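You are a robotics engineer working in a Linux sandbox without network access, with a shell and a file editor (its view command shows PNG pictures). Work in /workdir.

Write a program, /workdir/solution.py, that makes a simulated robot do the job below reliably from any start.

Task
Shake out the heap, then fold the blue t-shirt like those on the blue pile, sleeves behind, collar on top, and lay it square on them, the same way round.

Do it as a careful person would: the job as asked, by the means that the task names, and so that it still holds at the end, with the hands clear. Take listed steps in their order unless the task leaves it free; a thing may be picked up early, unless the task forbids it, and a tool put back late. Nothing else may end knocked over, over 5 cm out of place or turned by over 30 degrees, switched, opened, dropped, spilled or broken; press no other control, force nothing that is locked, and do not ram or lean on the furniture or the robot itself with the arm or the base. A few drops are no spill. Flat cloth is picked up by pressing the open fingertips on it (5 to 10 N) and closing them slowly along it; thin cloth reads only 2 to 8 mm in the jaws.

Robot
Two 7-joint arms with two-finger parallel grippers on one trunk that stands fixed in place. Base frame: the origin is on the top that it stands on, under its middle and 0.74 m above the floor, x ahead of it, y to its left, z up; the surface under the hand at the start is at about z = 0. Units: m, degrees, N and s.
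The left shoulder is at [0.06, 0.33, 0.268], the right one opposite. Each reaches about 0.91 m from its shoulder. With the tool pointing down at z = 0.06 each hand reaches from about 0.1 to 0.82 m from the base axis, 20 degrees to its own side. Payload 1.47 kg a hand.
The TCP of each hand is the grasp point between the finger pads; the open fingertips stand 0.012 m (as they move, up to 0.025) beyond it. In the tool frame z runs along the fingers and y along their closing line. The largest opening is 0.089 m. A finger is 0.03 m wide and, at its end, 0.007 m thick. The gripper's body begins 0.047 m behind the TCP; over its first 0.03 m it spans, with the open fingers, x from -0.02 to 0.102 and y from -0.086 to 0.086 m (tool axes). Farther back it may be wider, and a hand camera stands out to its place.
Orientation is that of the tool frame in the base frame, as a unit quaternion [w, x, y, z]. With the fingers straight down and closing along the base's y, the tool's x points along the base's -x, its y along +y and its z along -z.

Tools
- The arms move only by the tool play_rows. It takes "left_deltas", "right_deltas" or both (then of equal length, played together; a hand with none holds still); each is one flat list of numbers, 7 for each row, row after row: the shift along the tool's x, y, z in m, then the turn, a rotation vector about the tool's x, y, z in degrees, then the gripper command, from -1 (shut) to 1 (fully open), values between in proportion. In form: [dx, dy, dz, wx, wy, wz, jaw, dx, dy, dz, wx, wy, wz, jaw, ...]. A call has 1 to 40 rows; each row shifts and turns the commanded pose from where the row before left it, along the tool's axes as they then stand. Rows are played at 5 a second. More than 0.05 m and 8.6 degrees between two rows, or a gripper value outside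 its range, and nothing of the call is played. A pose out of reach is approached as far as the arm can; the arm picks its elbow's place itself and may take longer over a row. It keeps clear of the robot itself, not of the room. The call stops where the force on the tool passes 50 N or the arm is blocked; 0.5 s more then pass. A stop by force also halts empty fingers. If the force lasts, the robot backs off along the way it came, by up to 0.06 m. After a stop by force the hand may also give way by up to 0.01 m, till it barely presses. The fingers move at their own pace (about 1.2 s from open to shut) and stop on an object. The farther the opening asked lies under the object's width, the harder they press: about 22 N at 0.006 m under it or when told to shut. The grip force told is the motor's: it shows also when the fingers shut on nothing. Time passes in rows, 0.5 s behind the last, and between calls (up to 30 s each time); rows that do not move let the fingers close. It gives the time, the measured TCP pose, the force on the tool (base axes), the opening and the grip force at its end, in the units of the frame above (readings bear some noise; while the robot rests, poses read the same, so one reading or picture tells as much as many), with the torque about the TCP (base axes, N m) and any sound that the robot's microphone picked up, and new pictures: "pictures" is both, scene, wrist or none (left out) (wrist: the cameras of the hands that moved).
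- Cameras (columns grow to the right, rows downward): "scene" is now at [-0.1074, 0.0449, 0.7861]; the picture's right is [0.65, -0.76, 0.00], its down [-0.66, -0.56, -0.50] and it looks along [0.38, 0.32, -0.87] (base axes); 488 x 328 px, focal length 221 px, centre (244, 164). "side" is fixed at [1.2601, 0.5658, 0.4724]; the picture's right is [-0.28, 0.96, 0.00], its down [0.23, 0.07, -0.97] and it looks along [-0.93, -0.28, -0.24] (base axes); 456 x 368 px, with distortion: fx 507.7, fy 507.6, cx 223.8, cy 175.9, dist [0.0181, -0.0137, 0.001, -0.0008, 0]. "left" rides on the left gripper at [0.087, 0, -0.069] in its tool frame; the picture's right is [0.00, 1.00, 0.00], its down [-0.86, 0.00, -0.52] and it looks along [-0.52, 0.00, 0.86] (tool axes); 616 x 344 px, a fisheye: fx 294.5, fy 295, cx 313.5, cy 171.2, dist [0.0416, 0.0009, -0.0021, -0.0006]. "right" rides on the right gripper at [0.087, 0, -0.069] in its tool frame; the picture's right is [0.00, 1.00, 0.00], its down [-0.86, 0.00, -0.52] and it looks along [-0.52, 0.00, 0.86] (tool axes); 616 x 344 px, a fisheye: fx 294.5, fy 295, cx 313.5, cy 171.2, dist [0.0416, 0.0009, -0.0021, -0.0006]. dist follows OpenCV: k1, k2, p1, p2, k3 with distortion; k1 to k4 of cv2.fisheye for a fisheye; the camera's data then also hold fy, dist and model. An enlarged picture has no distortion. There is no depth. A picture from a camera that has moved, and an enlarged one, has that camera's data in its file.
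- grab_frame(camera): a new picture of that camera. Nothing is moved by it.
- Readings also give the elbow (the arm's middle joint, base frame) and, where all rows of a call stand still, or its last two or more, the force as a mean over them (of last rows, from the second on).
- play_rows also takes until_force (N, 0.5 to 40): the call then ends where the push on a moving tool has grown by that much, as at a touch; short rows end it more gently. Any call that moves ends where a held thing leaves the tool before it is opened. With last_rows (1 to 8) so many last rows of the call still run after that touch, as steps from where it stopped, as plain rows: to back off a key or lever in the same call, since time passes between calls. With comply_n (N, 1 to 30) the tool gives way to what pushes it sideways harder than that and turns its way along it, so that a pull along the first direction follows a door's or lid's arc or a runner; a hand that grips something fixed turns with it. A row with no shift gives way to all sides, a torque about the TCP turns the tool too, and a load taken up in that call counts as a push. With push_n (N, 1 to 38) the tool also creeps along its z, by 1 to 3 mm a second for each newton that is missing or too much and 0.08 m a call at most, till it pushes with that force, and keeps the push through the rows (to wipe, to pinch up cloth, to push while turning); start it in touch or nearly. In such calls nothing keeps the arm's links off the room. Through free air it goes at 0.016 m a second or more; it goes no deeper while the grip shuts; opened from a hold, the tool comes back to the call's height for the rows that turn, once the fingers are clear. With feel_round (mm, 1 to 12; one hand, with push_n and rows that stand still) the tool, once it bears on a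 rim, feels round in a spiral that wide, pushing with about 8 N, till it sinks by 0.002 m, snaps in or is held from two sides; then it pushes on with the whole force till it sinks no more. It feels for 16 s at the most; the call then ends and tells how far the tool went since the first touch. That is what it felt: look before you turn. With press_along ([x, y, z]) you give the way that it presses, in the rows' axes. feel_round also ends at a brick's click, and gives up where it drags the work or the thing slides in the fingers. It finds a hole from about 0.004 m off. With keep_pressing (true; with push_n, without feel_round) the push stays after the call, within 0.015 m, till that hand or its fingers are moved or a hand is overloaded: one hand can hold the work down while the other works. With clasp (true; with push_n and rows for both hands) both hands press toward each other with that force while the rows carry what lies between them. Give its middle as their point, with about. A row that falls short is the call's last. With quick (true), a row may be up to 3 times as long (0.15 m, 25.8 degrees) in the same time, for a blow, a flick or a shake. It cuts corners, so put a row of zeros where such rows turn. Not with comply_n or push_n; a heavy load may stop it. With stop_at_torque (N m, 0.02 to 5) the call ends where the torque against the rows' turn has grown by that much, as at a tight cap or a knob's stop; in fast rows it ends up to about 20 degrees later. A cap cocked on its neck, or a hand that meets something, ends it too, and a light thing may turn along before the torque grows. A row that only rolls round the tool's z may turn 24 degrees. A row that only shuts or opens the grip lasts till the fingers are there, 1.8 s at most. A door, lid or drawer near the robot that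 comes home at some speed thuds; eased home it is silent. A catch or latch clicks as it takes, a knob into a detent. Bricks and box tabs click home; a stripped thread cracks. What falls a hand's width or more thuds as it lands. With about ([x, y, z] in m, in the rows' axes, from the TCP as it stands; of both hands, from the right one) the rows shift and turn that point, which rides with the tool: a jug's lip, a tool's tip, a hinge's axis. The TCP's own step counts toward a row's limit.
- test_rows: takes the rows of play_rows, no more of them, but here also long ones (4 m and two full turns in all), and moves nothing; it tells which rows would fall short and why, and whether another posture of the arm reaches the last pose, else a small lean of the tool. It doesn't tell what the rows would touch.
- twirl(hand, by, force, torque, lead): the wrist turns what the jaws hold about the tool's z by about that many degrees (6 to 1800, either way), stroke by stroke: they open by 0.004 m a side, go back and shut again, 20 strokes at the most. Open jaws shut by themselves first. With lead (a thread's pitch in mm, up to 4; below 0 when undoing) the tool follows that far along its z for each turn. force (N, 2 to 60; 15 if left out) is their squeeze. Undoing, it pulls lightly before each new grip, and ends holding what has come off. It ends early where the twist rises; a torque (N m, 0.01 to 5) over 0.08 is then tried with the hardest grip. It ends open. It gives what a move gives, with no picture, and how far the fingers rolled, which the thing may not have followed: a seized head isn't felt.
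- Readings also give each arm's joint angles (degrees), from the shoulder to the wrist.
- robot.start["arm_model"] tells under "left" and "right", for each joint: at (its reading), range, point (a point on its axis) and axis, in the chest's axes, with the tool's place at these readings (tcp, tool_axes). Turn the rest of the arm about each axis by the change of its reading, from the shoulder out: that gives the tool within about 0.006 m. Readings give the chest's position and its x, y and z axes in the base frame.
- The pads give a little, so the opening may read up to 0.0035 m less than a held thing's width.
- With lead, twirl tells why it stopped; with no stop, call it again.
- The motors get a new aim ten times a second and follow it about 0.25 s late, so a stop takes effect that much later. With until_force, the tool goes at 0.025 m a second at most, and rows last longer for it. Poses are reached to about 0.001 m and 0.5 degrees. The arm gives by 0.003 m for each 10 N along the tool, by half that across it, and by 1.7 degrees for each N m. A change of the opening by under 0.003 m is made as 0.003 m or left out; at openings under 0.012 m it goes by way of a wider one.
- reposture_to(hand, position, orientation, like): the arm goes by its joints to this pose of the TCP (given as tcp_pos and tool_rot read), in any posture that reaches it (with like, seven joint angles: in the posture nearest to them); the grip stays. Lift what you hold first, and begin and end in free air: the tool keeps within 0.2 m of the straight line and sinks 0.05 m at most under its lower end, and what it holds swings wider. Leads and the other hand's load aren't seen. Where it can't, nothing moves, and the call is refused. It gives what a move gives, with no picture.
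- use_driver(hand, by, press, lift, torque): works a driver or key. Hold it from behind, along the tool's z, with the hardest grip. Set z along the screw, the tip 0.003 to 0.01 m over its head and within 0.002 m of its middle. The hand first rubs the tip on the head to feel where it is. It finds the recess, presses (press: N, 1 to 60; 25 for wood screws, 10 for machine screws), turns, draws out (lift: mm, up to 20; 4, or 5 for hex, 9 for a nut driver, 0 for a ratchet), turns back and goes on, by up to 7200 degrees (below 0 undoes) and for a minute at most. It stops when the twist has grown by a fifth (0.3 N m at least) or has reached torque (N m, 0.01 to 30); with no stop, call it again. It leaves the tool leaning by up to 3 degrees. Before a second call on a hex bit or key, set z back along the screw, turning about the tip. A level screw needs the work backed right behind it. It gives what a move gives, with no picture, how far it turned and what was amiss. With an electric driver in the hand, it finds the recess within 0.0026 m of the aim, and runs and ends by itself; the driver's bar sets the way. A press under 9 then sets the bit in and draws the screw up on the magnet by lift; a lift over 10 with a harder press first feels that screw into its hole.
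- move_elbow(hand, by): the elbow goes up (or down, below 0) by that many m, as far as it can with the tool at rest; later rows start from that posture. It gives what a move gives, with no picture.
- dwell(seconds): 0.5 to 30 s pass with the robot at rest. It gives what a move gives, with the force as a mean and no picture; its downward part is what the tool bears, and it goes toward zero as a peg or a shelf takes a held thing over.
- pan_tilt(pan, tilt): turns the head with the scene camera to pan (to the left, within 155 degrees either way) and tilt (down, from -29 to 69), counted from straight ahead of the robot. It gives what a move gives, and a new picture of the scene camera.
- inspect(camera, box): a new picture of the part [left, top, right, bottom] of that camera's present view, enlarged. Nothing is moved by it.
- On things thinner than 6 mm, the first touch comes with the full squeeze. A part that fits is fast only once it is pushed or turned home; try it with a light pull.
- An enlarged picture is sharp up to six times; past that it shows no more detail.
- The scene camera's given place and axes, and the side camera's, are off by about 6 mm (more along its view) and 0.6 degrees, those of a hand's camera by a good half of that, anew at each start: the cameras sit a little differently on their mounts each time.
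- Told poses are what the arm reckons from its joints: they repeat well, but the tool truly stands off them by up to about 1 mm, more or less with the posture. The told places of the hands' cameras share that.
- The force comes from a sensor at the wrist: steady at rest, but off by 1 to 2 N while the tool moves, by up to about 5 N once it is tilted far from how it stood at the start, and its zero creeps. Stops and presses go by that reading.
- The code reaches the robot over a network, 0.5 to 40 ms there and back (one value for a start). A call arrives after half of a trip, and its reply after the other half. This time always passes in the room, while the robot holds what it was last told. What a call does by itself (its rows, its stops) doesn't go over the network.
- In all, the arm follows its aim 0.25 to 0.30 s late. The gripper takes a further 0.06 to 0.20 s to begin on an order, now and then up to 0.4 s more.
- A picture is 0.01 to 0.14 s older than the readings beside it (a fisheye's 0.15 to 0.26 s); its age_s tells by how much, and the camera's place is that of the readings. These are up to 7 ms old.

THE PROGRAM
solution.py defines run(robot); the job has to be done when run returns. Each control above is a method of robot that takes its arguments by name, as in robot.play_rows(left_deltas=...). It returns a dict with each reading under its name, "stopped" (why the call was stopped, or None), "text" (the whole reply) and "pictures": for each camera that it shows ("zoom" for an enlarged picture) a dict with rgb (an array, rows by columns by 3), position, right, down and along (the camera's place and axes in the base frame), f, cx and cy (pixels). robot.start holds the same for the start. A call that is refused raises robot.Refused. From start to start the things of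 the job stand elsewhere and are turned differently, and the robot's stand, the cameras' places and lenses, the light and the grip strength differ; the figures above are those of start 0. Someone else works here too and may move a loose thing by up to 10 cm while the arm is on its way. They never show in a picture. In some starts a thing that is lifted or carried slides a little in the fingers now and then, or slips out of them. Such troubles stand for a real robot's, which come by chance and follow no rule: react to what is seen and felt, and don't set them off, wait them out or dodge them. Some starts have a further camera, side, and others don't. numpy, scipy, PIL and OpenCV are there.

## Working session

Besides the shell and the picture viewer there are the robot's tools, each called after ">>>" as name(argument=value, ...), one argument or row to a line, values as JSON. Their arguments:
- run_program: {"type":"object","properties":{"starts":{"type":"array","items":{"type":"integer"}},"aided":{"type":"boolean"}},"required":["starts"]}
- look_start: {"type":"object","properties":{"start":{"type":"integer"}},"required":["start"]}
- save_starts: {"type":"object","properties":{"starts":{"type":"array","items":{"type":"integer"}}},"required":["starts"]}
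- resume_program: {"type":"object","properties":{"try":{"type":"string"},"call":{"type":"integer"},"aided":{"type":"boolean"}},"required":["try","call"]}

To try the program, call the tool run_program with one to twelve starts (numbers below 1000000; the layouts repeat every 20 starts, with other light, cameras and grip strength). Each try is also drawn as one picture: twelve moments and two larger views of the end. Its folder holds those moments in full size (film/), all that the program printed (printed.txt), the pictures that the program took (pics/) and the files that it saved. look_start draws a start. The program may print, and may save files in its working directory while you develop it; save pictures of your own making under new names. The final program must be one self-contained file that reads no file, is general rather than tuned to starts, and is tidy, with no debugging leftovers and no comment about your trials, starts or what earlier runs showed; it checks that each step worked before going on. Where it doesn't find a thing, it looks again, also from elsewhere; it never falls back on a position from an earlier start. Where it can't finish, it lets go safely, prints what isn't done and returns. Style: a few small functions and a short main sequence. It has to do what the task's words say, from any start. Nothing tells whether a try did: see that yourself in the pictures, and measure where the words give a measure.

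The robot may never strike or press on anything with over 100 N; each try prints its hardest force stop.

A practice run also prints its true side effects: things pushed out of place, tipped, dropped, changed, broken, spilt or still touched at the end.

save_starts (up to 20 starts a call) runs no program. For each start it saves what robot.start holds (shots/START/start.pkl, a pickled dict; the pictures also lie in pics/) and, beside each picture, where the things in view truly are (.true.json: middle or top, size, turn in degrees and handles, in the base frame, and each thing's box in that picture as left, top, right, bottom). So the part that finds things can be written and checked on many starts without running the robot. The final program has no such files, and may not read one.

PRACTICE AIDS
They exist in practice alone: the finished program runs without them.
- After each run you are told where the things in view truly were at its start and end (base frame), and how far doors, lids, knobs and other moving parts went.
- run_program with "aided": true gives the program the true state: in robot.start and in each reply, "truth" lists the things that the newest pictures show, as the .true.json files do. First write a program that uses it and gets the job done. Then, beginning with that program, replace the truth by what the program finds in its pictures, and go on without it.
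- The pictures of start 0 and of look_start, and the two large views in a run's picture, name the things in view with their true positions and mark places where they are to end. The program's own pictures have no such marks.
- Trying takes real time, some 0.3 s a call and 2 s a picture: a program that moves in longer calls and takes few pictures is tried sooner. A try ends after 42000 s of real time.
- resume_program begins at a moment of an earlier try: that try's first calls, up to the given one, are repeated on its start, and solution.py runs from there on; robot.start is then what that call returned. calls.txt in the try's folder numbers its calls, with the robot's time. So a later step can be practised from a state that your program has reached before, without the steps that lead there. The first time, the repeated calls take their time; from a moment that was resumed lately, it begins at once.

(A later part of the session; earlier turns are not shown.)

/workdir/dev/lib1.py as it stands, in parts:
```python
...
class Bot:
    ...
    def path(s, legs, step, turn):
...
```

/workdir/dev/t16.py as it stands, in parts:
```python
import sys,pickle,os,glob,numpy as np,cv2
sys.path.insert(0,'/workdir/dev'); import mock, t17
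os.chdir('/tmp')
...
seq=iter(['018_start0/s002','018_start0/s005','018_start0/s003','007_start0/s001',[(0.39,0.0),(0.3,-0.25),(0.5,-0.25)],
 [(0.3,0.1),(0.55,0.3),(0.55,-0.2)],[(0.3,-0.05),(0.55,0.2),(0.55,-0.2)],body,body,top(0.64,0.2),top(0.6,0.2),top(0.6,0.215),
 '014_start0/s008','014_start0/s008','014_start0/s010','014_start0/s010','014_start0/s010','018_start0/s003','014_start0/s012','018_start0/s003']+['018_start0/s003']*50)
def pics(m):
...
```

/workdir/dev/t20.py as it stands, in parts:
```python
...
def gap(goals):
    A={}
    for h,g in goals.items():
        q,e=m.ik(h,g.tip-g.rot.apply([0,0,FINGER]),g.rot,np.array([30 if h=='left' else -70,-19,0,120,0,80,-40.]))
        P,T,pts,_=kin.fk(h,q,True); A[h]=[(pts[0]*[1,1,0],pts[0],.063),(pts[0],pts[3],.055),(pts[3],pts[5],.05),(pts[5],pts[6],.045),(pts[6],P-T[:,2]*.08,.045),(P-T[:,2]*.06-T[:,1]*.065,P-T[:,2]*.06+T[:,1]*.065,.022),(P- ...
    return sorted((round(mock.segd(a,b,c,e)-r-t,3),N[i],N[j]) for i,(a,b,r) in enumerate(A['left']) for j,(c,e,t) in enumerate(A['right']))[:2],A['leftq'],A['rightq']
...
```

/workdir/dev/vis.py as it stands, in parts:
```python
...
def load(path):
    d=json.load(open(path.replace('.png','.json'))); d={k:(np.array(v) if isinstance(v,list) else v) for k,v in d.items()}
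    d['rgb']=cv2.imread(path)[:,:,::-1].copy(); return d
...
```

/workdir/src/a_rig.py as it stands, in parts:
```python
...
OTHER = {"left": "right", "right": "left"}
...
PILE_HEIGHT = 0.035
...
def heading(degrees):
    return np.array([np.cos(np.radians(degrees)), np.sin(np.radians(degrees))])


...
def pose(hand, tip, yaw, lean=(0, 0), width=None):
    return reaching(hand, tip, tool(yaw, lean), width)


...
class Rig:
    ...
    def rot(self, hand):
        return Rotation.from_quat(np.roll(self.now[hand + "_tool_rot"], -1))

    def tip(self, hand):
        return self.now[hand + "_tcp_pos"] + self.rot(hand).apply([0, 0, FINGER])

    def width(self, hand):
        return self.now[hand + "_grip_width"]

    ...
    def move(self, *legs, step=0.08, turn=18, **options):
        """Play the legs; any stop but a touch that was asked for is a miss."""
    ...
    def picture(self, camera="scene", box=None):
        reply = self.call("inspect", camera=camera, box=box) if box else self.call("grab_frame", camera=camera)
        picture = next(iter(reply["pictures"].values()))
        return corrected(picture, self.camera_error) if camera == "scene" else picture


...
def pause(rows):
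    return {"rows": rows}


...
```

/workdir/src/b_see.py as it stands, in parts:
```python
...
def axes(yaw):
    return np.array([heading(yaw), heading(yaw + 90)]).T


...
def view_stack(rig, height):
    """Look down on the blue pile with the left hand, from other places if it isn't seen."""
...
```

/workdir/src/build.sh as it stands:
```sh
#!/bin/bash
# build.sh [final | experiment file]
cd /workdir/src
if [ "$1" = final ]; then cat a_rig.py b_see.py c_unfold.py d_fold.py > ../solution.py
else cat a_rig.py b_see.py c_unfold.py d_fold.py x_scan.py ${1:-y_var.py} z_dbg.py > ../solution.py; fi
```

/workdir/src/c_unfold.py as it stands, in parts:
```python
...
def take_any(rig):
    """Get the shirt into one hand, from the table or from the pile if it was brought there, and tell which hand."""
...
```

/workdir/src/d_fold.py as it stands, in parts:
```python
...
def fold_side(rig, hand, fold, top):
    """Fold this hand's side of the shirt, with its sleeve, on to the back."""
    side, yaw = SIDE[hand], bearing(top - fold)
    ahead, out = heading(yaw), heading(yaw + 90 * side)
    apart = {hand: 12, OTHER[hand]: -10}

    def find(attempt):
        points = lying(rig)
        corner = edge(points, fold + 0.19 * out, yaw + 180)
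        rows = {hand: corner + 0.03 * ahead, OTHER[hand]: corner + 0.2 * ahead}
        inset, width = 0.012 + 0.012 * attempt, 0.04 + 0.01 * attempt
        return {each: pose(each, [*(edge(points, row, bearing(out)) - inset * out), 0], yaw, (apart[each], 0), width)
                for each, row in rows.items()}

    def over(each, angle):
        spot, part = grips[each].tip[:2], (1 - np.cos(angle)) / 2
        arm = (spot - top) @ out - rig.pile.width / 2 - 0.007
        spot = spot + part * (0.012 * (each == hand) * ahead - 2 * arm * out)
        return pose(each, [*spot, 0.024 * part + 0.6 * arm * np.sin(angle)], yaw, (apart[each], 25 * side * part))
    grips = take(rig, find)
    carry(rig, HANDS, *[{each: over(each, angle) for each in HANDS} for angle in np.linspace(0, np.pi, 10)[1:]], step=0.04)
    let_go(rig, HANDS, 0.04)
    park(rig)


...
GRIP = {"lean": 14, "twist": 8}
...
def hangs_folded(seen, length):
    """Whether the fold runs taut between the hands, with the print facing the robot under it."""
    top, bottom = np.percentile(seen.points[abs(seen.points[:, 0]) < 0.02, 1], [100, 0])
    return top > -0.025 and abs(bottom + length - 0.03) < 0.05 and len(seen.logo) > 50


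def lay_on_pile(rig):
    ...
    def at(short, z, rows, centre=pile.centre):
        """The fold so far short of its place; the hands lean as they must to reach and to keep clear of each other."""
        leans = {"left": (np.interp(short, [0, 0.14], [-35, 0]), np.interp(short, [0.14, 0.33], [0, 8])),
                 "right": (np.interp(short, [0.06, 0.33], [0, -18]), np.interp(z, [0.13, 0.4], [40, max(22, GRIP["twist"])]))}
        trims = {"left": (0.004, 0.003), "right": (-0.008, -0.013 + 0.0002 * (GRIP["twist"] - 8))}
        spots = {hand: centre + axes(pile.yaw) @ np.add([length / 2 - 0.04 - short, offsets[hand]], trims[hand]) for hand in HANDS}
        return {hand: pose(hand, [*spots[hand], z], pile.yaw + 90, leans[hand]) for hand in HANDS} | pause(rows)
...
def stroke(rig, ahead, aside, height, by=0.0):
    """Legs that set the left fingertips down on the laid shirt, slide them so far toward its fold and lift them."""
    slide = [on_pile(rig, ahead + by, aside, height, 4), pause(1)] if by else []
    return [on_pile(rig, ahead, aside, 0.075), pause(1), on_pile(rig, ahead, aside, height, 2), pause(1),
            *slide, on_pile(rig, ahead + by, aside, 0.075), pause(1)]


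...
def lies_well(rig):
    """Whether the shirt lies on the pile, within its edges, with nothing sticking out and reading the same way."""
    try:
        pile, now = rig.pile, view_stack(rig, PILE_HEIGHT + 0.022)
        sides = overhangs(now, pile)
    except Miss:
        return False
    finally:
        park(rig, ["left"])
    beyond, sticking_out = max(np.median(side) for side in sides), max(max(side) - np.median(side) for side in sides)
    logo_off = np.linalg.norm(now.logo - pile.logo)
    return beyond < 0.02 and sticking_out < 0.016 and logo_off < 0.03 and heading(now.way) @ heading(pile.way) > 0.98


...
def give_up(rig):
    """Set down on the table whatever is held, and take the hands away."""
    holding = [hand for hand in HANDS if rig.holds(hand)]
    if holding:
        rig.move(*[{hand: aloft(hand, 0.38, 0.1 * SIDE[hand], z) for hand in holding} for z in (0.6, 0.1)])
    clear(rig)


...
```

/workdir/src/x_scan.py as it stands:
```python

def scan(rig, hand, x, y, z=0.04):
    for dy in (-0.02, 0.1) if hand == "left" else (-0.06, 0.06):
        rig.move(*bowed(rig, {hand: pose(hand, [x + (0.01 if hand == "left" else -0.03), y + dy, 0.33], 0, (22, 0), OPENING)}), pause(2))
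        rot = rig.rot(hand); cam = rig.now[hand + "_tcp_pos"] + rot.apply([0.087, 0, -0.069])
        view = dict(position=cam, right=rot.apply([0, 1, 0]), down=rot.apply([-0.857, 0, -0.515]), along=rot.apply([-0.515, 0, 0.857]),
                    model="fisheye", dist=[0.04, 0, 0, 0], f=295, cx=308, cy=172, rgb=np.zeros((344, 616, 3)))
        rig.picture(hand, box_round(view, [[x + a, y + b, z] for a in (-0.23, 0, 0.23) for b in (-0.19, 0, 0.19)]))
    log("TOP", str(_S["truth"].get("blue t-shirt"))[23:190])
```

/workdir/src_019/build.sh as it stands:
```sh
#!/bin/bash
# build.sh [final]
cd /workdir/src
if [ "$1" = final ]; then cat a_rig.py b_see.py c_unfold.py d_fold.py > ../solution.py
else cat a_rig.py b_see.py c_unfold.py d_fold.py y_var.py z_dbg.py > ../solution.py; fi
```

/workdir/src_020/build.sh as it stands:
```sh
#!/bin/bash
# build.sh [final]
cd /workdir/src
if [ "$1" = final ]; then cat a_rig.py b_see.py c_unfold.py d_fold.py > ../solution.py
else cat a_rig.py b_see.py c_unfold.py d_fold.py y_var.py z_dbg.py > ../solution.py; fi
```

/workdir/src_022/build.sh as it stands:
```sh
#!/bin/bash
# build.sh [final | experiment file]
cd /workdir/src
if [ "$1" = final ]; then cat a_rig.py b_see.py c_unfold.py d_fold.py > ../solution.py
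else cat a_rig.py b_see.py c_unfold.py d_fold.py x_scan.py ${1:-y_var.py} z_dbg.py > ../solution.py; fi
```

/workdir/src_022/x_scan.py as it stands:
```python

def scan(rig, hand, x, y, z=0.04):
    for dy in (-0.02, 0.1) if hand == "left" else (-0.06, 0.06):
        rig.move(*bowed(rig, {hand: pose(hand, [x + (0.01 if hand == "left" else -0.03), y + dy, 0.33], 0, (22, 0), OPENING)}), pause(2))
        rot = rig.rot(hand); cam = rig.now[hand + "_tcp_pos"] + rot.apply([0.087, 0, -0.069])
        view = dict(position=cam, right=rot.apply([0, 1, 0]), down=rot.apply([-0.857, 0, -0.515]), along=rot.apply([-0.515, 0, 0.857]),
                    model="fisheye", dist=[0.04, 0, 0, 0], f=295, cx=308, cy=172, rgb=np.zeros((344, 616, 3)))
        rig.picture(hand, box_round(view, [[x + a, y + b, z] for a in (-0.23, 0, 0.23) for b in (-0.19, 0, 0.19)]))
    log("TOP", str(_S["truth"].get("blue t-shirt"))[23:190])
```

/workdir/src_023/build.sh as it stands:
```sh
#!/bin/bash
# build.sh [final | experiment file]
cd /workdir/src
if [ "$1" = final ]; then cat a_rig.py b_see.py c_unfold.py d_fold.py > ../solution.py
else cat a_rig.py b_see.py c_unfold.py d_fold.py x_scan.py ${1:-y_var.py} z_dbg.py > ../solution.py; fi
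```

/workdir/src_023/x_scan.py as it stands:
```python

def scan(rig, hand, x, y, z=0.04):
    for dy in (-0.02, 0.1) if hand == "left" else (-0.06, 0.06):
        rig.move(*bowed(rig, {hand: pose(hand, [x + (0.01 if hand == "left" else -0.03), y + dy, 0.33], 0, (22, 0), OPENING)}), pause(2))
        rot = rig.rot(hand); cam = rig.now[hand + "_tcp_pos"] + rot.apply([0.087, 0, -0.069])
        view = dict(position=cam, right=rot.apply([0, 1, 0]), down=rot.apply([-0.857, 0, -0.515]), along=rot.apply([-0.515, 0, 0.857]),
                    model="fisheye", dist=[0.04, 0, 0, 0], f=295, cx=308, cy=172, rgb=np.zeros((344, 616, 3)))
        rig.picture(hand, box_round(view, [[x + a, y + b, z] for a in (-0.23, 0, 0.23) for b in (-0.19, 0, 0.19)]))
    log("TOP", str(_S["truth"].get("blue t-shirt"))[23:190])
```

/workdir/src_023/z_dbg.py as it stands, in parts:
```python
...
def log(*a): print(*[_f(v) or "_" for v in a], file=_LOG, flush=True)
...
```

View /workdir/v/m.png

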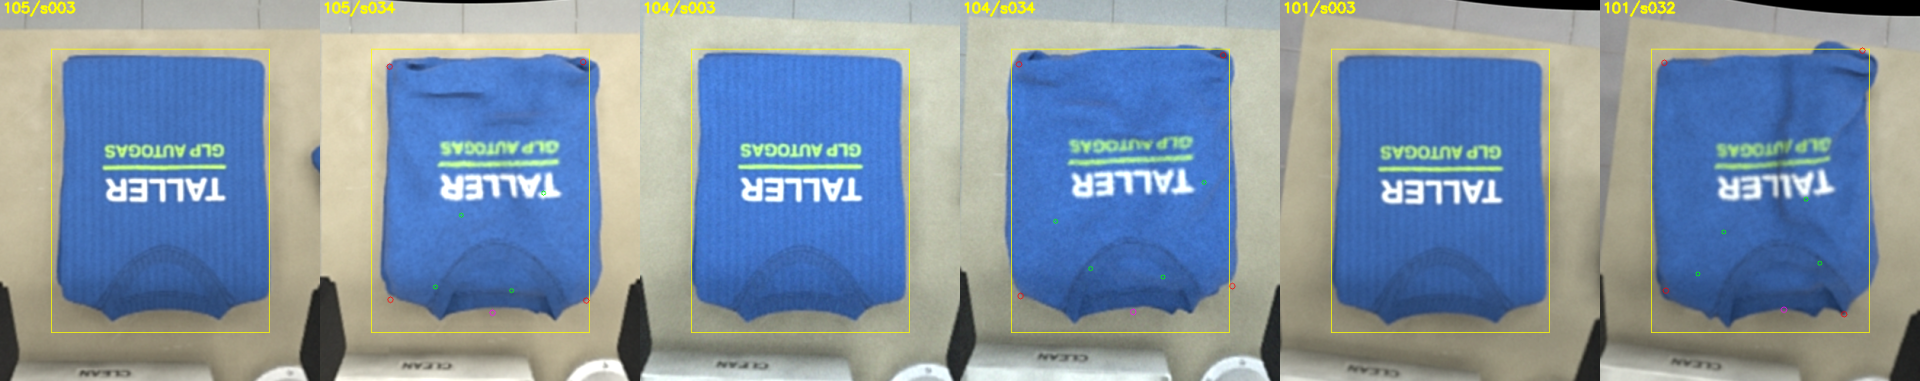

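```bash
cd /workdir && python - <<'E'
import pickle,glob
for s in sorted(int(f.split('/')[1]) for f in glob.glob('shots/*/start.pkl')):
    S=pickle.load(open(f'shots/{s}/start.pkl','rb')); print(s,S['left_tcp_pos'],int(S["left_tcp_pos"][0] * 1e4 + 0.5) % 2,'side' in S['pictures'],end=' | ')
E
```

```text
0 [0.353, 0.5321, 0.3708] 0 True | 1 [0.3868, 0.4751, 0.2906] 0 True | 2 [0.3393, 0.4119, 0.369] 1 True | 3 [0.3719, 0.4332, 0.3139] 1 True | 4 [0.3677, 0.4965, 0.3259] 1 True | 5 [0.4166, 0.4861, 0.2896] 0 True | 6 [0.3252, 0.4663, 0.3852] 0 True | 7 [0.3657, 0.526, 0.3099] 1 True | 8 [0.3602, 0.5133, 0.3856] 0 True | 9 [0.3972, 0.4767, 0.3158] 0 True | 10 [0.4113, 0.4649, 0.3225] 1 True | 11 [0.3522, 0.5354, 0.3668] 0 True | 12 [0.4229, 0.482, 0.2831] 1 True | 13 [0.4387, 0.4668, 0.2801] 1 True | 14 [0.3046, 0.4716, 0.3848] 0 True | 15 [0.4335, 0.472, 0.2916] 1 True | 16 [0.4466, 0.4847, 0.2898] 0 True | 17 [0.3835, 0.5107, 0.3822] 1 True | 18 [0.3648, 0.5269, 0.3436] 0 True | 19 [0.3324, 0.4171, 0.3701] 0 True | 20 [0.4362, 0.4687, 0.2914] 0 True | 21 [0.363, 0.4455, 0.3764] 0 True | 30 [0.453, 0.4724, 0.2777] 0 True | 32 [0.3516, 0.4655, 0.3387] 0 True | 
```

```bash
cd /workdir && cat > /tmp/e.py <<'E'
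import sys; sys.path.insert(0,'/workdir/dev'); from ed import *
sub(D,'''trims = {"left": (0.004, 0.003), "right": (-0.008, -0.013 +''','''trims = {"left": (0.004, 0.005), "right": (-0.008, -0.011 +''')
sub(D,'heading(pile.way) > 0.98','heading(pile.way) > 0.94')
sub(D,'abs(bottom + length - 0.03) < 0.05','abs(bottom + length - 0.01) < 0.06')
E
python /tmp/e.py; cat > src/y_var.py <<'E'

TRACE = "dangle spread take_packet trail swap_to_lowest swap_to_corners ends_of lies_well get_ready pinch halve fold_sides far_edge hangs_folded take_any"
CAP = 215
class Done(Exception): pass
_dangle, _check, _confirm, _get_ready, _swap, _carry = dangle, lies_well, confirm, get_ready, swap_to_lowest, carry
VAR = {3530: 0, 3868: 1, 3393: 2, 3719: 0, 3677: 1, 4166: 2, 3252: 0, 3657: 1, 3972: 2, 3522: 2, 4387: 1, 3835: 0}
def get_ready(rig):
    v = VAR.get(int(rig.robot.start["left_tcp_pos"][0] * 1e4 + 0.5), 2)
    GRIP["lean"], GRIP["twist"] = ((14, 30), (6, 8), (6, 30))[v]; log("VARIANT", v); _get_ready(rig); log("PILE", *rig.pile[1:], rig.camera_error)
def dangle(rig, hand):
    if rig.now["time"] > CAP - 90: raise Done
    return _dangle(rig, hand)
def swap_to_lowest(rig, seen):
    if rig.now["time"] > CAP - 45: raise Done
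    return _swap(rig, seen)
def confirm(fact, otherwise):
    if not fact:
        who = sys._getframe(2).f_code.co_name if sys._getframe(1).f_code.co_name in ("carry", "find", "edge") else sys._getframe(1).f_code.co_name
        log("MISS", sys._getframe(1).f_code.co_name, who, otherwise, _S["rig"].now["time"], _S["rig"].width("left"), _S["rig"].width("right"))
        if " as the pile" in otherwise or "sags" in otherwise or "bunched" in otherwise: return
    _confirm(fact, otherwise)
def packet(rig):
    if "side" in rig.robot.start["pictures"]: rig.picture("side")
def carry(rig, hands, *legs, **options):
    _carry(rig, hands, *legs, **options)
    if sys._getframe(1).f_code.co_name == "lay_on_pile" and rig.tip("left")[2] > 0.3 and rig.tip("left")[1] > 0.3: packet(rig)
def smooth(rig):
    end = rig.pile.length / 2; c = rig.pile.centre
    scan(rig, "left", *c, 1)
    rig.move(*[leg for aside in (0.04, -0.04) for leg in stroke(rig, end - 0.05, aside, 0.014, by=0.03)])
    scan(rig, "left", *c, 1)
    rig.move(*[leg for aside in (0.095, -0.095) for leg in stroke(rig, end - 0.04, aside, 0.026, by=0.025)])
    scan(rig, "left", *c, 1)
    def wall(ahead, aside, z, rows=1):
        return {"left": pose("left", [*(c + axes(rig.pile.yaw) @ [ahead, aside]), PILE_HEIGHT + z], rig.pile.yaw, width=0.025)} | pause(rows)
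    rig.move(wall(end + 0.06, -0.09, 0.075), pause(1), wall(end + 0.06, -0.09, 0.003, 2), pause(1), wall(end + 0.018, -0.09, 0.003, 5), pause(1), wall(end + 0.045, -0.09, 0.003), pause(1), wall(end + 0.045, -0.09, 0.09))
    scan(rig, "left", *c, 1)
    rig.move(*[leg for aside in (-0.088, 0.088) for ahead in np.linspace(end - 0.03, 0.07 - end, 6) for leg in stroke(rig, ahead, aside, 0.018)])
    scan(rig, "left", *c, 2)
def lies_well(rig):
    log("CHECK", bool(_check(rig)))
    log("LENGTH", _dangle(rig, take_any(rig))); view_stack(rig, PILE_HEIGHT) if 0 else None
    rig.picture(); give_up(rig); raise Done
E
sed -i 's/def scan(rig, hand, x, y, z=0.04):/def scan(rig, hand, x, y, n=2, z=0.04):/; s/for dy in (-0.02, 0.1) if hand == "left" else (-0.06, 0.06):/for dy in (-0.02, 0.1)[:n]:/' src/x_scan.py; bash src/build.sh; sed -i "s#^hs=iter(\[\(.*\)\])\$#hs=iter([\1]+[('023_start104/s024',['left','right']),('019_start40/s005',['right'])])#" dev/t16.py; grep -n "^hs" dev/t16.py; SP=0.68 TOP=42/s011 python dev/t16.py "[0.36,0.52,2]" 2>&1 | cut -c1-250
```

```text
14:hs=iter([('019_start40/s005',['right']),*[('019_start'+k,['left','right']) for k in('40/s007','40/s009',os.environ.get('TOP','40/s011'),'44/s011')]]+[('023_start104/s024',['left','right']),('019_start40/s005',['right'])])
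['pinch', 'take'] call 55 t=122.7 rows 15 {'gap': (0.015, 9)} {'left': [0.43, -0.29, 0.03], 'right': [0.26, -0.25, 0.03]}
['pinch', 'take'] call 56 t=123.4 rows 1 {'gap': (0.018, 0)} {'left': [0.43, -0.29, 0.03], 'right': [0.26, -0.25, 0.03]}
['fold_side', 'fold_sides'] call 57 t=125.7 rows 9 {'gap': (0.023, 0)} {'left': [0.45, -0.07, 0.05], 'right': [0.29, -0.08, 0.05]}
   CONFIRM FAILED the folded shirt is not as wide as the pile
['lay_on_pile'] call 72 t=154.6 rows 25 {'gap': (0.017, 23)} {'left': [0.17, 0.68, 0.47], 'right': [0.18, 0.33, 0.46]}
['lay_on_pile'] call 73 t=158.3 rows 16 {'gap': (0.008, 1)} {'left': [0.52, 0.7, 0.1], 'right': [0.5, 0.34, 0.09]}
229.19999999999993 98
VARIANT 0
  reposture left 4.000
  reposture right 8.000
far_edge t=11.6 w=0.089,0.089 ->0.602
get_ready t=13.6 w=0.089,0.089 ->None
PILE [0.36,0.52] 2.000 0.350 0.281 [0.391,0.518] 177.685 [0.0,0.0,0.0,0.0,0.0,0.0]
get_ready t=13.6 w=0.089,0.089 ->None v=0
take_any t=17.4 w=0.089,0.005 ->right holding=(right)
dangle t=23.0 w=0.089,0.005 ->0.759 hand=right other=left
dangle t=23.0 w=0.089,0.005 ->0.759 hand=right
spread t=41.1 w=0.005,0.005 ->None span=0.509
swap_to_lowest t=51.9 w=0.005,0.005 ->None span=0.700 y=0.104 z=-0.390 hand=right other=left
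swap_to_lowest t=51.9 w=0.005,0.005 ->None
spread t=60.1 w=0.005,0.005 ->None span=0.339
swap_to_lowest t=71.3 w=0.005,0.005 ->None span=0.415 y=-0.008 z=-0.638 hand=left other=right
swap_to_lowest t=71.3 w=0.005,0.005 ->None
spread t=83.3 w=0.005,0.005 ->None span=0.375
trail t=90.1 w=0.005,0.005 ->None span=0.620 depth=0.448 height=0.278 rest=(0.240,0.050) tilt=0.018 beyond=0.672 _=0
swap_to_corners t=96.6 w=0.005,0.005 ->None left=[0.168,-0.466] right=[-0.252,-0.434] tilt=0.018 depth=0.448
spread t=102.8 w=0.005,0.005 ->None span=0.433
trail t=111.3 w=0.005,0.005 ->None span=0.392 depth=0.710 height=0.445 rest=(0.220,0.300) tilt=0.000 beyond=0.672 _=1
halve t=119.2 w=0.045000002,0.045000002 ->None depth=0.710 more=0.058 fold=[0.243,-0.001] span=0.412 yaw=0.000
ends_of t=119.2 w=0.045000002,0.045000002 ->([0.238,-0.02],[0.613,-0.056]) inside=[0.278,-0.031] fold=[0.238,-0.02]
fold_sides t=139.8 w=0.039999981999999996,0.039999981999999996 ->None fold=[0.238,-0.02] top=[0.613,-0.056] hand=left
ends_of t=141.8 w=0.089,0.039999981999999996 ->([0.232,0.016],[0.601,-0.049]) inside=[0.272,0.007] fold=[0.232,0.016]
take_packet t=146.0 w=0.005,0.005 ->(0.369,(0.166,-0.166)) packet=(0.369,0.016)
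hangs_folded t=149.1 w=0.005,0.005 ->True length=0.369 top=0.012 bottom=-0.368
TOP _
TOP _
TOP _
TOP _
TOP _
lies_well t=210.7 w=0.089,0.0350000065 ->True beyond=-0.012 sticking_out=0.015 logo_off=0.009
CHECK True
take_any t=214.5 w=0.005,0.0350000065 ->left holding=(left)
dangle t=220.7 w=0.005,0.0350000065 ->0.759 hand=left other=right
LENGTH 0.759
  reposture left 229.200
lies_well t=229.2 w=0.060000017499999996,0.0350000065 ->None
ABORT _ 229.200
wall 19.624
```

```bash
cd /workdir && cat > dev/t34.py <<'E'
import sys; sys.path.insert(0,'/workdir/dev')
from t20 import *
for fx,sp in (0.19,0.175),(0.21,0.113),(0.235,0.17),(0.235,0.18):
  for near,far in ((12,0),(-10,0)),((12,0),(-16,0)),((16,-8),(-14,-6)):
    g={'right':pose('right',[fx+0.035,-0.23,0],0,near),'left':pose('left',[fx+0.035+sp,-0.29,0],0,far)}
    L={h:np.round(np.degrees(np.arcsin(g[h].rot.apply([0,0,1])[:2]))).tolist() for h in g}
    print(fx,sp,near,far,L,*gap(g))
E
python dev/t34.py | sed 's/np.float64//g'
```

```text
0.19 0.175 (12, 0) (-10, 0) {'right': [-5.0, -10.0], 'left': [-7.0, -5.0]} [((0.044), 'bar', 'cam'), ((0.048), 'hand', 'cam')] [59, 64, -1, 53, 10, 63, 53] [30, -19, 7, 175, -6, 34, 40]
0.19 0.175 (12, 0) (-16, 0) {'right': [-5.0, -10.0], 'left': [-11.0, -9.0]} [((0.05), 'hand', 'cam'), ((0.051), 'bar', 'cam')] [57, 63, 0, 54, 16, 63, 48] [30, -19, 7, 175, -6, 34, 40]
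0.19 0.175 (16, -8) (-14, -6) {'right': [1.0, -17.0], 'left': [-12.0, -9.0]} [((0.063), 'bar', 'cam'), ((0.065), 'hand', 'cam')] [56, 63, 0, 55, 17, 62, 48] [36, -17, 7, 174, -19, 35, 58]
0.21 0.113 (12, 0) (-10, 0) {'right': [-4.0, -9.0], 'left': [-9.0, -2.0]} [((-0.012), 'bar', 'cam'), ((0.014), 'hand', 'cam')] [62, 62, -1, 54, 10, 66, 57] [27, -17, 6, 174, -6, 31, 38]
0.21 0.113 (12, 0) (-16, 0) {'right': [-4.0, -9.0], 'left': [-14.0, -3.0]} [((-0.005), 'bar', 'cam'), ((0.015), 'hand', 'cam')] [59, 65, 0, 51, 15, 70, 53] [27, -17, 6, 174, -6, 31, 38]
0.21 0.113 (16, -8) (-14, -6) {'right': [2.0, -15.0], 'left': [-14.0, -6.0]} [((0.008), 'bar', 'cam'), ((0.027), 'hand', 'cam')] [59, 61, 0, 58, 17, 64, 51] [32, -16, 7, 173, -22, 32, 56]
0.235 0.17 (12, 0) (-10, 0) {'right': [-1.0, -6.0], 'left': [-5.0, -8.0]} [((0.037), 'hand', 'cam'), ((0.045), 'bar', 'cam')] [56, 66, -1, 50, 11, 60, 50] [23, -15, 6, 173, -8, 25, 35]
0.235 0.17 (12, 0) (-16, 0) {'right': [-1.0, -6.0], 'left': [-9.0, -12.0]} [((0.04), 'hand', 'cam'), ((0.051), 'bar', 'cam')] [54, 65, 0, 51, 16, 60, 45] [23, -15, 6, 173, -8, 25, 35]
0.235 0.17 (16, -8) (-14, -6) {'right': [5.0, -13.0], 'left': [-10.0, -13.0]} [((0.056), 'hand', 'cam'), ((0.065), 'bar', 'cam')] [54, 65, 0, 51, 18, 60, 44] [27, -15, 7, 173, -27, 27, 57]
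0.235 0.18 (12, 0) (-10, 0) {'right': [-1.0, -6.0], 'left': [-4.0, -10.0]} [((0.043), 'hand', 'cam'), ((0.053), 'bar', 'cam')] [56, 65, -1, 53, 11, 57, 49] [23, -15, 6, 173, -8, 25, 35]
0.235 0.18 (12, 0) (-16, 0) {'right': [-1.0, -6.0], 'left': [-8.0, -13.0]} [((0.046), 'hand', 'cam'), ((0.06), 'bar', 'cam')] [54, 65, 0, 53, 17, 57, 43] [23, -15, 6, 173, -8, 25, 35]
0.235 0.18 (16, -8) (-14, -6) {'right': [5.0, -13.0], 'left': [-9.0, -14.0]} [((0.062), 'hand', 'cam'), ((0.073), 'bar', 'cam')] [53, 65, 0, 53, 19, 57, 42] [27, -15, 7, 173, -27, 27, 57]
```

```bash
cd /workdir && cat > /tmp/e.py <<'E'
import sys; sys.path.insert(0,'/workdir/dev'); from ed import *
sub(D,'corner + 0.2 * ahead','corner + 0.205 * ahead')
sub(D,'apart = {hand: 12, OTHER[hand]: -10}','apart = {hand: 15, OTHER[hand]: -12}')
E
python /tmp/e.py; bash src/build.sh; sed -i "s/top(0.64,0.2),top(0.6,0.2),top(0.6,0.215),/top(0.64,0.2),top(0.595,0.2),top(0.595,0.215),/; s/'014_start0\/s008','014_start0\/s008','014_start0\/s010','014_start0\/s010','014_start0\/s010','018_start0\/s003','014_start0\/s012'/'023_start108\/s019','023_start108\/s020','023_start108\/s021','018_start0\/s003','023_start108\/s023'/" dev/t16.py; SP=0.68 TOP=42/s011 python dev/t16.py "[0.36,0.52,2]" 2>&1 | cut -c1-250 | grep -E "call|CONF|take_packet|ends_of|halve|CHECK|ABORT|Err|line"
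```

```text
['pinch', 'take'] call 55 t=122.3 rows 15 {'gap': (0.028, 14)} {'left': [0.42, -0.28, 0.03], 'right': [0.25, -0.24, 0.03]}
['pinch', 'take'] call 56 t=123.0 rows 1 {'gap': (0.028, 0)} {'left': [0.42, -0.28, 0.03], 'right': [0.25, -0.24, 0.03]}
['fold_side', 'fold_sides'] call 57 t=125.5 rows 10 {'gap': (0.033, 0)} {'left': [0.44, -0.06, 0.05], 'right': [0.27, -0.07, 0.05]}
['pinch', 'take'] call 69 t=144.1 rows 11 {'left dq': (42.216, 5)} {'left': [0.25, 0.09, 0.04], 'right': [0.24, -0.12, 0.04]}
['lay_on_pile'] call 72 t=154.2 rows 25 {'gap': (0.038, 24)} {'left': [0.17, 0.62, 0.46], 'right': [0.17, 0.39, 0.46]}
halve t=118.8 w=0.045000002,0.045000002 ->None depth=0.710 more=0.048 fold=[0.238,-0.001] span=0.412 yaw=0.000
ends_of t=118.8 w=0.045000002,0.045000002 ->([0.236,-0.015],[0.601,-0.047]) inside=[0.274,-0.028] fold=[0.236,-0.015]
ends_of t=141.4 w=0.089,0.039999981999999996 ->([0.226,-0.012],[0.589,-0.047]) inside=[0.266,-0.019] fold=[0.226,-0.012]
take_packet t=145.6 w=0.005,0.005 ->(0.363,(0.102,-0.102)) packet=(0.363,-0.012)
CHECK True
ABORT _ 229.200
```

>>> run_program(
  starts=[0,1,2,3,4,5,6,7,9,11,13,17],
  aided=true,
)

```text
start 0: the program ran to its end; ended at 371 s after 170 calls; force stops 0; side effects: none; picture: runs/024_start0/film.png
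truly, at the start (base frame, m): blue t-shirt middle [0.341, 0.198, 0.044], its own corners (two of the hem, then the upper outer ends) [[0.248, 0.19, 0.004], [0.352, 0.216, 0.002], [0.261, 0.073, 0.012], [0.273, 0.257, 0.001]], the middle of its top edge [0.451, 0.166, 0.005], 12% lying open; folded blue t-shirt middle [0.369, 0.521, 0.029], turned 89.0 degrees; folded blue t-shirt middle [0.364, 0.53, 0.009], turned 87.0 degrees
truly, at the end (base frame, m): blue t-shirt middle [0.381, 0.096, 0.04], its own corners (two of the hem, then the upper outer ends) [[0.446, 0.066, 0.002], [0.455, 0.098, 0.003], [0.432, 0.129, 0.001], [0.404, -0.05, 0.005]], the middle of its top edge [0.364, 0.081, 0.02], 14% lying open; folded blue t-shirt middle [0.369, 0.521, 0.029], turned 89.0 degrees; green shorts middle [0.395, -0.564, 0.04], its own corners (two of the hem, then the upper outer ends) [[0.338, -0.381, 0.031], [0.323, -0.398, 0.042], [0.243, -0.512, 0.034], [0.243, -0.501, 0.043]], the middle of its top edge [0.235, -0.692, 0.049], 33% lying open; folded green shorts middle [0.373, -0.549, 0.024], turned 91.0 degrees; folded blue t-shirt middle [0.364, 0.53, 0.009], turned 87.0 degrees; folded green shorts middle [0.391, -0.534, 0.008], turned 89.0 degrees
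Not done yet: the shirt slipped out of the fingers.

start 1: the program ran to its end; ended at 298 s after 137 calls; force stops 0; side effects: none; picture: runs/024_start1/film.png
truly, at the start (base frame, m): blue t-shirt middle [0.342, 0.198, 0.044], its own corners (two of the hem, then the upper outer ends) [[0.248, 0.19, 0.004], [0.352, 0.216, 0.002], [0.261, 0.073, 0.012], [0.273, 0.257, 0.001]], the middle of its top edge [0.451, 0.166, 0.005], 12% lying open; folded blue t-shirt middle [0.371, 0.526, 0.029], turned 97.0 degrees; folded blue t-shirt middle [0.366, 0.526, 0.009], turned 95.0 degrees
truly, at the end (base frame, m): blue t-shirt middle [0.363, 0.109, 0.045], its own corners (two of the hem, then the upper outer ends) [[0.308, 0.04, 0.002], [0.347, 0.17, 0.001], [0.42, 0.09, 0.001], [0.39, 0.017, 0.001]], the middle of its top edge [0.304, 0.103, 0.003], 11% lying open; green shorts middle [0.395, -0.564, 0.04], its own corners (two of the hem, then the upper outer ends) [[0.338, -0.381, 0.031], [0.323, -0.399, 0.042], [0.242, -0.512, 0.034], [0.243, -0.501, 0.043]], the middle of its top edge [0.234, -0.692, 0.049], 33% lying open; folded blue t-shirt middle [0.37, 0.526, 0.029], turned 97.0 degrees; folded green shorts middle [0.373, -0.549, 0.024], turned 91.0 degrees; folded blue t-shirt middle [0.365, 0.526, 0.009], turned 94.0 degrees; folded green shorts middle [0.391, -0.535, 0.008], turned 89.0 degrees

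start 2: the program ran to its end; ended at 274 s after 134 calls; force stops 0; side effects: none; picture: runs/024_start2/film.png
truly, at the start (base frame, m): blue t-shirt middle [0.358, 0.177, 0.054], its own corners (two of the hem, then the upper outer ends) [[0.44, 0.138, 0.002], [0.415, 0.156, 0.002], [0.446, 0.225, 0.026], [0.435, 0.218, 0.001]], the middle of its top edge [0.328, 0.187, 0.087], 10% lying open; folded blue t-shirt middle [0.353, 0.535, 0.029], turned 89.0 degrees; folded blue t-shirt middle [0.348, 0.545, 0.009], turned 86.0 degrees
truly, at the end (base frame, m): blue t-shirt middle [0.372, 0.108, 0.043], its own corners (two of the hem, then the upper outer ends) [[0.279, 0.034, 0.006], [0.384, 0.155, 0.001], [0.449, 0.094, 0.001], [0.387, -0.002, 0.001]], the middle of its top edge [0.292, 0.118, 0.007], 14% lying open; green shorts middle [0.395, -0.564, 0.04], its own corners (two of the hem, then the upper outer ends) [[0.338, -0.381, 0.031], [0.323, -0.398, 0.042], [0.243, -0.512, 0.033], [0.243, -0.501, 0.043]], the middle of its top edge [0.235, -0.692, 0.049], 33% lying open; folded blue t-shirt middle [0.353, 0.535, 0.029], turned 89.0 degrees; folded green shorts middle [0.373, -0.549, 0.024], turned 91.0 degrees; folded blue t-shirt middle [0.348, 0.545, 0.009], turned 86.0 degrees; folded green shorts middle [0.391, -0.534, 0.008], turned 89.0 degrees

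start 3: the program ran to its end; ended at 339 s after 162 calls; force stops 0; side effects: none; picture: runs/024_start3/film.png
truly, at the start (base frame, m): blue t-shirt middle [0.358, 0.152, 0.044], its own corners (two of the hem, then the upper outer ends) [[0.452, 0.16, 0.003], [0.348, 0.134, 0.002], [0.439, 0.278, 0.012], [0.427, 0.093, 0.001]], the middle of its top edge [0.249, 0.184, 0.005], 12% lying open; folded blue t-shirt middle [0.351, 0.543, 0.029], turned 92.0 degrees; folded blue t-shirt middle [0.345, 0.549, 0.009], turned 90.0 degrees
truly, at the end (base frame, m): blue t-shirt middle [0.369, 0.122, 0.043], its own corners (two of the hem, then the upper outer ends) [[0.291, 0.041, 0.002], [0.352, 0.165, 0.001], [0.413, 0.129, 0.001], [0.374, -0.011, 0.001]], the middle of its top edge [0.346, 0.09, 0.006], 13% lying open; green shorts middle [0.395, -0.564, 0.04], its own corners (two of the hem, then the upper outer ends) [[0.338, -0.381, 0.031], [0.323, -0.398, 0.042], [0.242, -0.512, 0.033], [0.243, -0.501, 0.043]], the middle of its top edge [0.234, -0.692, 0.049], 33% lying open; folded blue t-shirt middle [0.351, 0.543, 0.029], turned 92.0 degrees; folded green shorts middle [0.373, -0.549, 0.024], turned 91.0 degrees; folded green shorts middle [0.391, -0.535, 0.008], turned 89.0 degrees; folded blue t-shirt middle [0.345, 0.549, 0.009], turned 90.0 degrees

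start 4: the program ran to its end; ended at 291 s after 138 calls; force stops 0; side effects: none; picture: runs/024_start4/film.png
truly, at the start (base frame, m): blue t-shirt middle [0.358, 0.177, 0.054], its own corners (two of the hem, then the upper outer ends) [[0.44, 0.138, 0.002], [0.415, 0.156, 0.002], [0.446, 0.225, 0.026], [0.435, 0.218, 0.001]], the middle of its top edge [0.328, 0.187, 0.087], 10% lying open; folded blue t-shirt middle [0.36, 0.517, 0.029], turned 92.0 degrees; folded blue t-shirt middle [0.354, 0.523, 0.009], turned 90.0 degrees
truly, at the end (base frame, m): blue t-shirt middle [0.371, 0.113, 0.044], its own corners (two of the hem, then the upper outer ends) [[0.269, 0.062, 0.002], [0.397, 0.143, 0.001], [0.443, 0.082, 0.001], [0.361, -0.016, 0.001]], the middle of its top edge [0.31, 0.117, 0.005], 13% lying open; green shorts middle [0.395, -0.564, 0.04], its own corners (two of the hem, then the upper outer ends) [[0.338, -0.381, 0.031], [0.323, -0.398, 0.042], [0.243, -0.512, 0.033], [0.243, -0.501, 0.043]], the middle of its top edge [0.235, -0.692, 0.049], 33% lying open; folded blue t-shirt middle [0.36, 0.517, 0.029], turned 92.0 degrees; folded green shorts middle [0.373, -0.549, 0.024], turned 91.0 degrees; folded blue t-shirt middle [0.354, 0.523, 0.009], turned 90.0 degrees; folded green shorts middle [0.391, -0.534, 0.008], turned 89.0 degrees

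start 5: the program ran to its end; ended at 150 s after 66 calls; force stops 1, the hardest at 91 N; side effects: staff tee is still touched; picture: runs/024_start5/film.png
truly, at the start (base frame, m): blue t-shirt middle [0.358, 0.153, 0.044], its own corners (two of the hem, then the upper outer ends) [[0.452, 0.16, 0.003], [0.348, 0.134, 0.002], [0.439, 0.278, 0.012], [0.427, 0.093, 0.001]], the middle of its top edge [0.249, 0.184, 0.005], 12% lying open; folded blue t-shirt middle [0.371, 0.505, 0.029], turned 90.0 degrees; folded blue t-shirt middle [0.365, 0.514, 0.009], turned 88.0 degrees
truly, at the end (base frame, m): blue t-shirt middle [0.272, 0.064, 0.018], its own corners (two of the hem, then the upper outer ends) [[0.521, -0.11, 0.013], [0.437, 0.347, 0.002], [0.254, 0.206, 0.067], [0.223, -0.254, 0.018]], the middle of its top edge [0.179, 0.058, 0.007], 45% lying open; folded blue t-shirt middle [0.371, 0.505, 0.029], turned 90.0 degrees; folded blue t-shirt middle [0.365, 0.514, 0.009], turned 88.0 degrees; folded green shorts middle [0.391, -0.534, 0.008], turned 89.0 degrees; folded green shorts middle [0.373, -0.549, 0.024], turned 91.0 degrees; green shorts middle [0.395, -0.564, 0.04], its own corners (two of the hem, then the upper outer ends) [[0.338, -0.381, 0.031], [0.323, -0.398, 0.042], [0.243, -0.512, 0.033], [0.243, -0.501, 0.043]], the middle of its top edge [0.235, -0.692, 0.049], 33% lying open; laundry tub middle [0.015, -0.585, 0.03], turned 90.0 degrees
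Not done yet: stopped in row 8 (right hand): the force on the tool passed its limit at 91 N (the readings are from after the stop); the commanded pose is now the measured one.

start 6: the program ran to its end; ended at 268 s after 130 calls; force stops 0; side effects: none; picture: runs/024_start6/film.png
truly, at the start (base frame, m): blue t-shirt middle [0.358, 0.177, 0.054], its own corners (two of the hem, then the upper outer ends) [[0.44, 0.138, 0.002], [0.415, 0.156, 0.002], [0.446, 0.225, 0.026], [0.435, 0.218, 0.001]], the middle of its top edge [0.328, 0.187, 0.087], 10% lying open; folded blue t-shirt middle [0.354, 0.493, 0.029], turned 91.0 degrees; folded blue t-shirt middle [0.348, 0.5, 0.009], turned 89.0 degrees
truly, at the end (base frame, m): blue t-shirt middle [0.376, 0.122, 0.045], its own corners (two of the hem, then the upper outer ends) [[0.302, 0.063, 0.002], [0.372, 0.134, 0.001], [0.438, 0.098, 0.001], [0.389, 0.056, 0.009]], the middle of its top edge [0.319, 0.155, 0.011], 11% lying open; folded blue t-shirt middle [0.354, 0.493, 0.029], turned 91.0 degrees; green shorts middle [0.395, -0.564, 0.04], its own corners (two of the hem, then the upper outer ends) [[0.338, -0.381, 0.031], [0.323, -0.398, 0.042], [0.243, -0.512, 0.033], [0.243, -0.501, 0.043]], the middle of its top edge [0.235, -0.692, 0.049], 33% lying open; folded green shorts middle [0.373, -0.549, 0.024], turned 91.0 degrees; folded blue t-shirt middle [0.348, 0.5, 0.009], turned 89.0 degrees; folded green shorts middle [0.391, -0.534, 0.008], turned 89.0 degrees

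start 7: the program ran to its end; ended at 309 s after 146 calls; force stops 0; side effects: none; picture: runs/024_start7/film.png
truly, at the start (base frame, m): blue t-shirt middle [0.342, 0.173, 0.054], its own corners (two of the hem, then the upper outer ends) [[0.26, 0.212, 0.002], [0.285, 0.195, 0.002], [0.254, 0.125, 0.026], [0.265, 0.132, 0.001]], the middle of its top edge [0.372, 0.164, 0.087], 10% lying open; folded blue t-shirt middle [0.361, 0.526, 0.029], turned 92.0 degrees; folded blue t-shirt middle [0.354, 0.533, 0.009], turned 89.0 degrees
truly, at the end (base frame, m): blue t-shirt middle [0.377, 0.112, 0.042], its own corners (two of the hem, then the upper outer ends) [[0.268, 0.072, 0.002], [0.386, 0.165, 0.001], [0.448, 0.099, 0.001], [0.346, -0.02, 0.001]], the middle of its top edge [0.323, 0.097, 0.002], 13% lying open; green shorts middle [0.395, -0.564, 0.04], its own corners (two of the hem, then the upper outer ends) [[0.338, -0.381, 0.031], [0.323, -0.398, 0.042], [0.242, -0.512, 0.033], [0.243, -0.501, 0.043]], the middle of its top edge [0.234, -0.692, 0.049], 33% lying open; folded blue t-shirt middle [0.361, 0.526, 0.029], turned 92.0 degrees; folded green shorts middle [0.373, -0.549, 0.024], turned 91.0 degrees; folded blue t-shirt middle [0.354, 0.533, 0.009], turned 89.0 degrees; folded green shorts middle [0.391, -0.535, 0.008], turned 89.0 degrees

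start 9: the program ran to its end; ended at 314 s after 149 calls; force stops 0; side effects: none; picture: runs/024_start9/film.png
truly, at the start (base frame, m): blue t-shirt middle [0.358, 0.153, 0.044], its own corners (two of the hem, then the upper outer ends) [[0.452, 0.16, 0.003], [0.348, 0.134, 0.002], [0.439, 0.278, 0.012], [0.427, 0.093, 0.001]], the middle of its top edge [0.249, 0.184, 0.005], 12% lying open; folded blue t-shirt middle [0.365, 0.506, 0.029], turned 88.0 degrees; folded blue t-shirt middle [0.36, 0.517, 0.009], turned 86.0 degrees
truly, at the end (base frame, m): blue t-shirt middle [0.382, 0.078, 0.04], its own corners (two of the hem, then the upper outer ends) [[0.379, 0.12, 0.006], [0.382, 0.143, 0.008], [0.472, 0.162, 0.001], [0.412, -0.055, 0.001]], the middle of its top edge [0.283, 0.147, 0.04], 15% lying open; folded blue t-shirt middle [0.366, 0.506, 0.029], turned 88.0 degrees; green shorts middle [0.395, -0.564, 0.04], its own corners (two of the hem, then the upper outer ends) [[0.338, -0.381, 0.031], [0.323, -0.398, 0.042], [0.243, -0.512, 0.033], [0.243, -0.501, 0.043]], the middle of its top edge [0.235, -0.692, 0.049], 33% lying open; folded green shorts middle [0.373, -0.549, 0.024], turned 91.0 degrees; folded blue t-shirt middle [0.36, 0.517, 0.009], turned 86.0 degrees; folded green shorts middle [0.391, -0.534, 0.008], turned 89.0 degrees
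Not done yet: the hands would come too near each other.

start 11: the program ran to its end; ended at 186 s after 82 calls; force stops 0; side effects: staff tee is still touched; picture: runs/024_start11/film.png
truly, at the start (base frame, m): blue t-shirt middle [0.358, 0.152, 0.044], its own corners (two of the hem, then the upper outer ends) [[0.452, 0.16, 0.003], [0.348, 0.134, 0.002], [0.439, 0.278, 0.012], [0.427, 0.093, 0.001]], the middle of its top edge [0.249, 0.184, 0.005], 12% lying open; folded blue t-shirt middle [0.367, 0.502, 0.029], turned 94.0 degrees; folded blue t-shirt middle [0.362, 0.507, 0.009], turned 91.0 degrees
truly, at the end (base frame, m): blue t-shirt middle [0.431, 0.043, 0.59], its own corners (two of the hem, then the upper outer ends) [[0.421, -0.25, 0.783], [0.353, -0.223, 0.326], [0.503, 0.177, 0.422], [0.391, 0.199, 0.707]], the middle of its top edge [0.402, 0.234, 0.745], 15% lying open
Not done yet: the shirt slipped out of the fingers.

start 13: the program ran to its end; ended at 183 s after 85 calls; force stops 0; side effects: staff tee is still touched; picture: runs/024_start13/film.png
truly, at the start (base frame, m): blue t-shirt middle [0.358, 0.152, 0.044], its own corners (two of the hem, then the upper outer ends) [[0.452, 0.16, 0.003], [0.348, 0.134, 0.002], [0.439, 0.278, 0.012], [0.427, 0.093, 0.001]], the middle of its top edge [0.249, 0.184, 0.005], 12% lying open; folded blue t-shirt middle [0.374, 0.507, 0.029], turned 95.0 degrees; folded blue t-shirt middle [0.369, 0.51, 0.009], turned 92.0 degrees
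truly, at the end (base frame, m): blue t-shirt middle [0.421, -0.013, 0.488], its own corners (two of the hem, then the upper outer ends) [[0.377, -0.137, 0.09], [0.373, 0.181, 0.215], [0.418, 0.18, 0.766], [0.484, -0.175, 0.495]], the middle of its top edge [0.439, -0.126, 0.751], 10% lying open

start 17: the program ran to its end; ended at 279 s after 135 calls; force stops 0; side effects: none; picture: runs/024_start17/film.png
truly, at the start (base frame, m): blue t-shirt middle [0.358, 0.177, 0.054], its own corners (two of the hem, then the upper outer ends) [[0.44, 0.138, 0.002], [0.415, 0.156, 0.002], [0.446, 0.225, 0.026], [0.435, 0.218, 0.001]], the middle of its top edge [0.328, 0.187, 0.087], 10% lying open; folded blue t-shirt middle [0.365, 0.498, 0.029], turned 91.0 degrees; folded blue t-shirt middle [0.358, 0.505, 0.009], turned 89.0 degrees
truly, at the end (base frame, m): blue t-shirt middle [0.369, 0.121, 0.045], its own corners (two of the hem, then the upper outer ends) [[0.307, 0.08, 0.002], [0.338, 0.131, 0.002], [0.439, 0.108, 0.001], [0.385, 0.074, 0.001]], the middle of its top edge [0.257, 0.18, 0.002], 11% lying open; folded blue t-shirt middle [0.364, 0.498, 0.029], turned 91.0 degrees; green shorts middle [0.395, -0.564, 0.04], its own corners (two of the hem, then the upper outer ends) [[0.338, -0.381, 0.031], [0.323, -0.398, 0.042], [0.243, -0.512, 0.033], [0.243, -0.501, 0.043]], the middle of its top edge [0.235, -0.692, 0.049], 33% lying open; folded green shorts middle [0.373, -0.549, 0.024], turned 91.0 degrees; folded blue t-shirt middle [0.358, 0.506, 0.009], turned 88.0 degrees; folded green shorts middle [0.391, -0.534, 0.008], turned 89.0 degrees
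```

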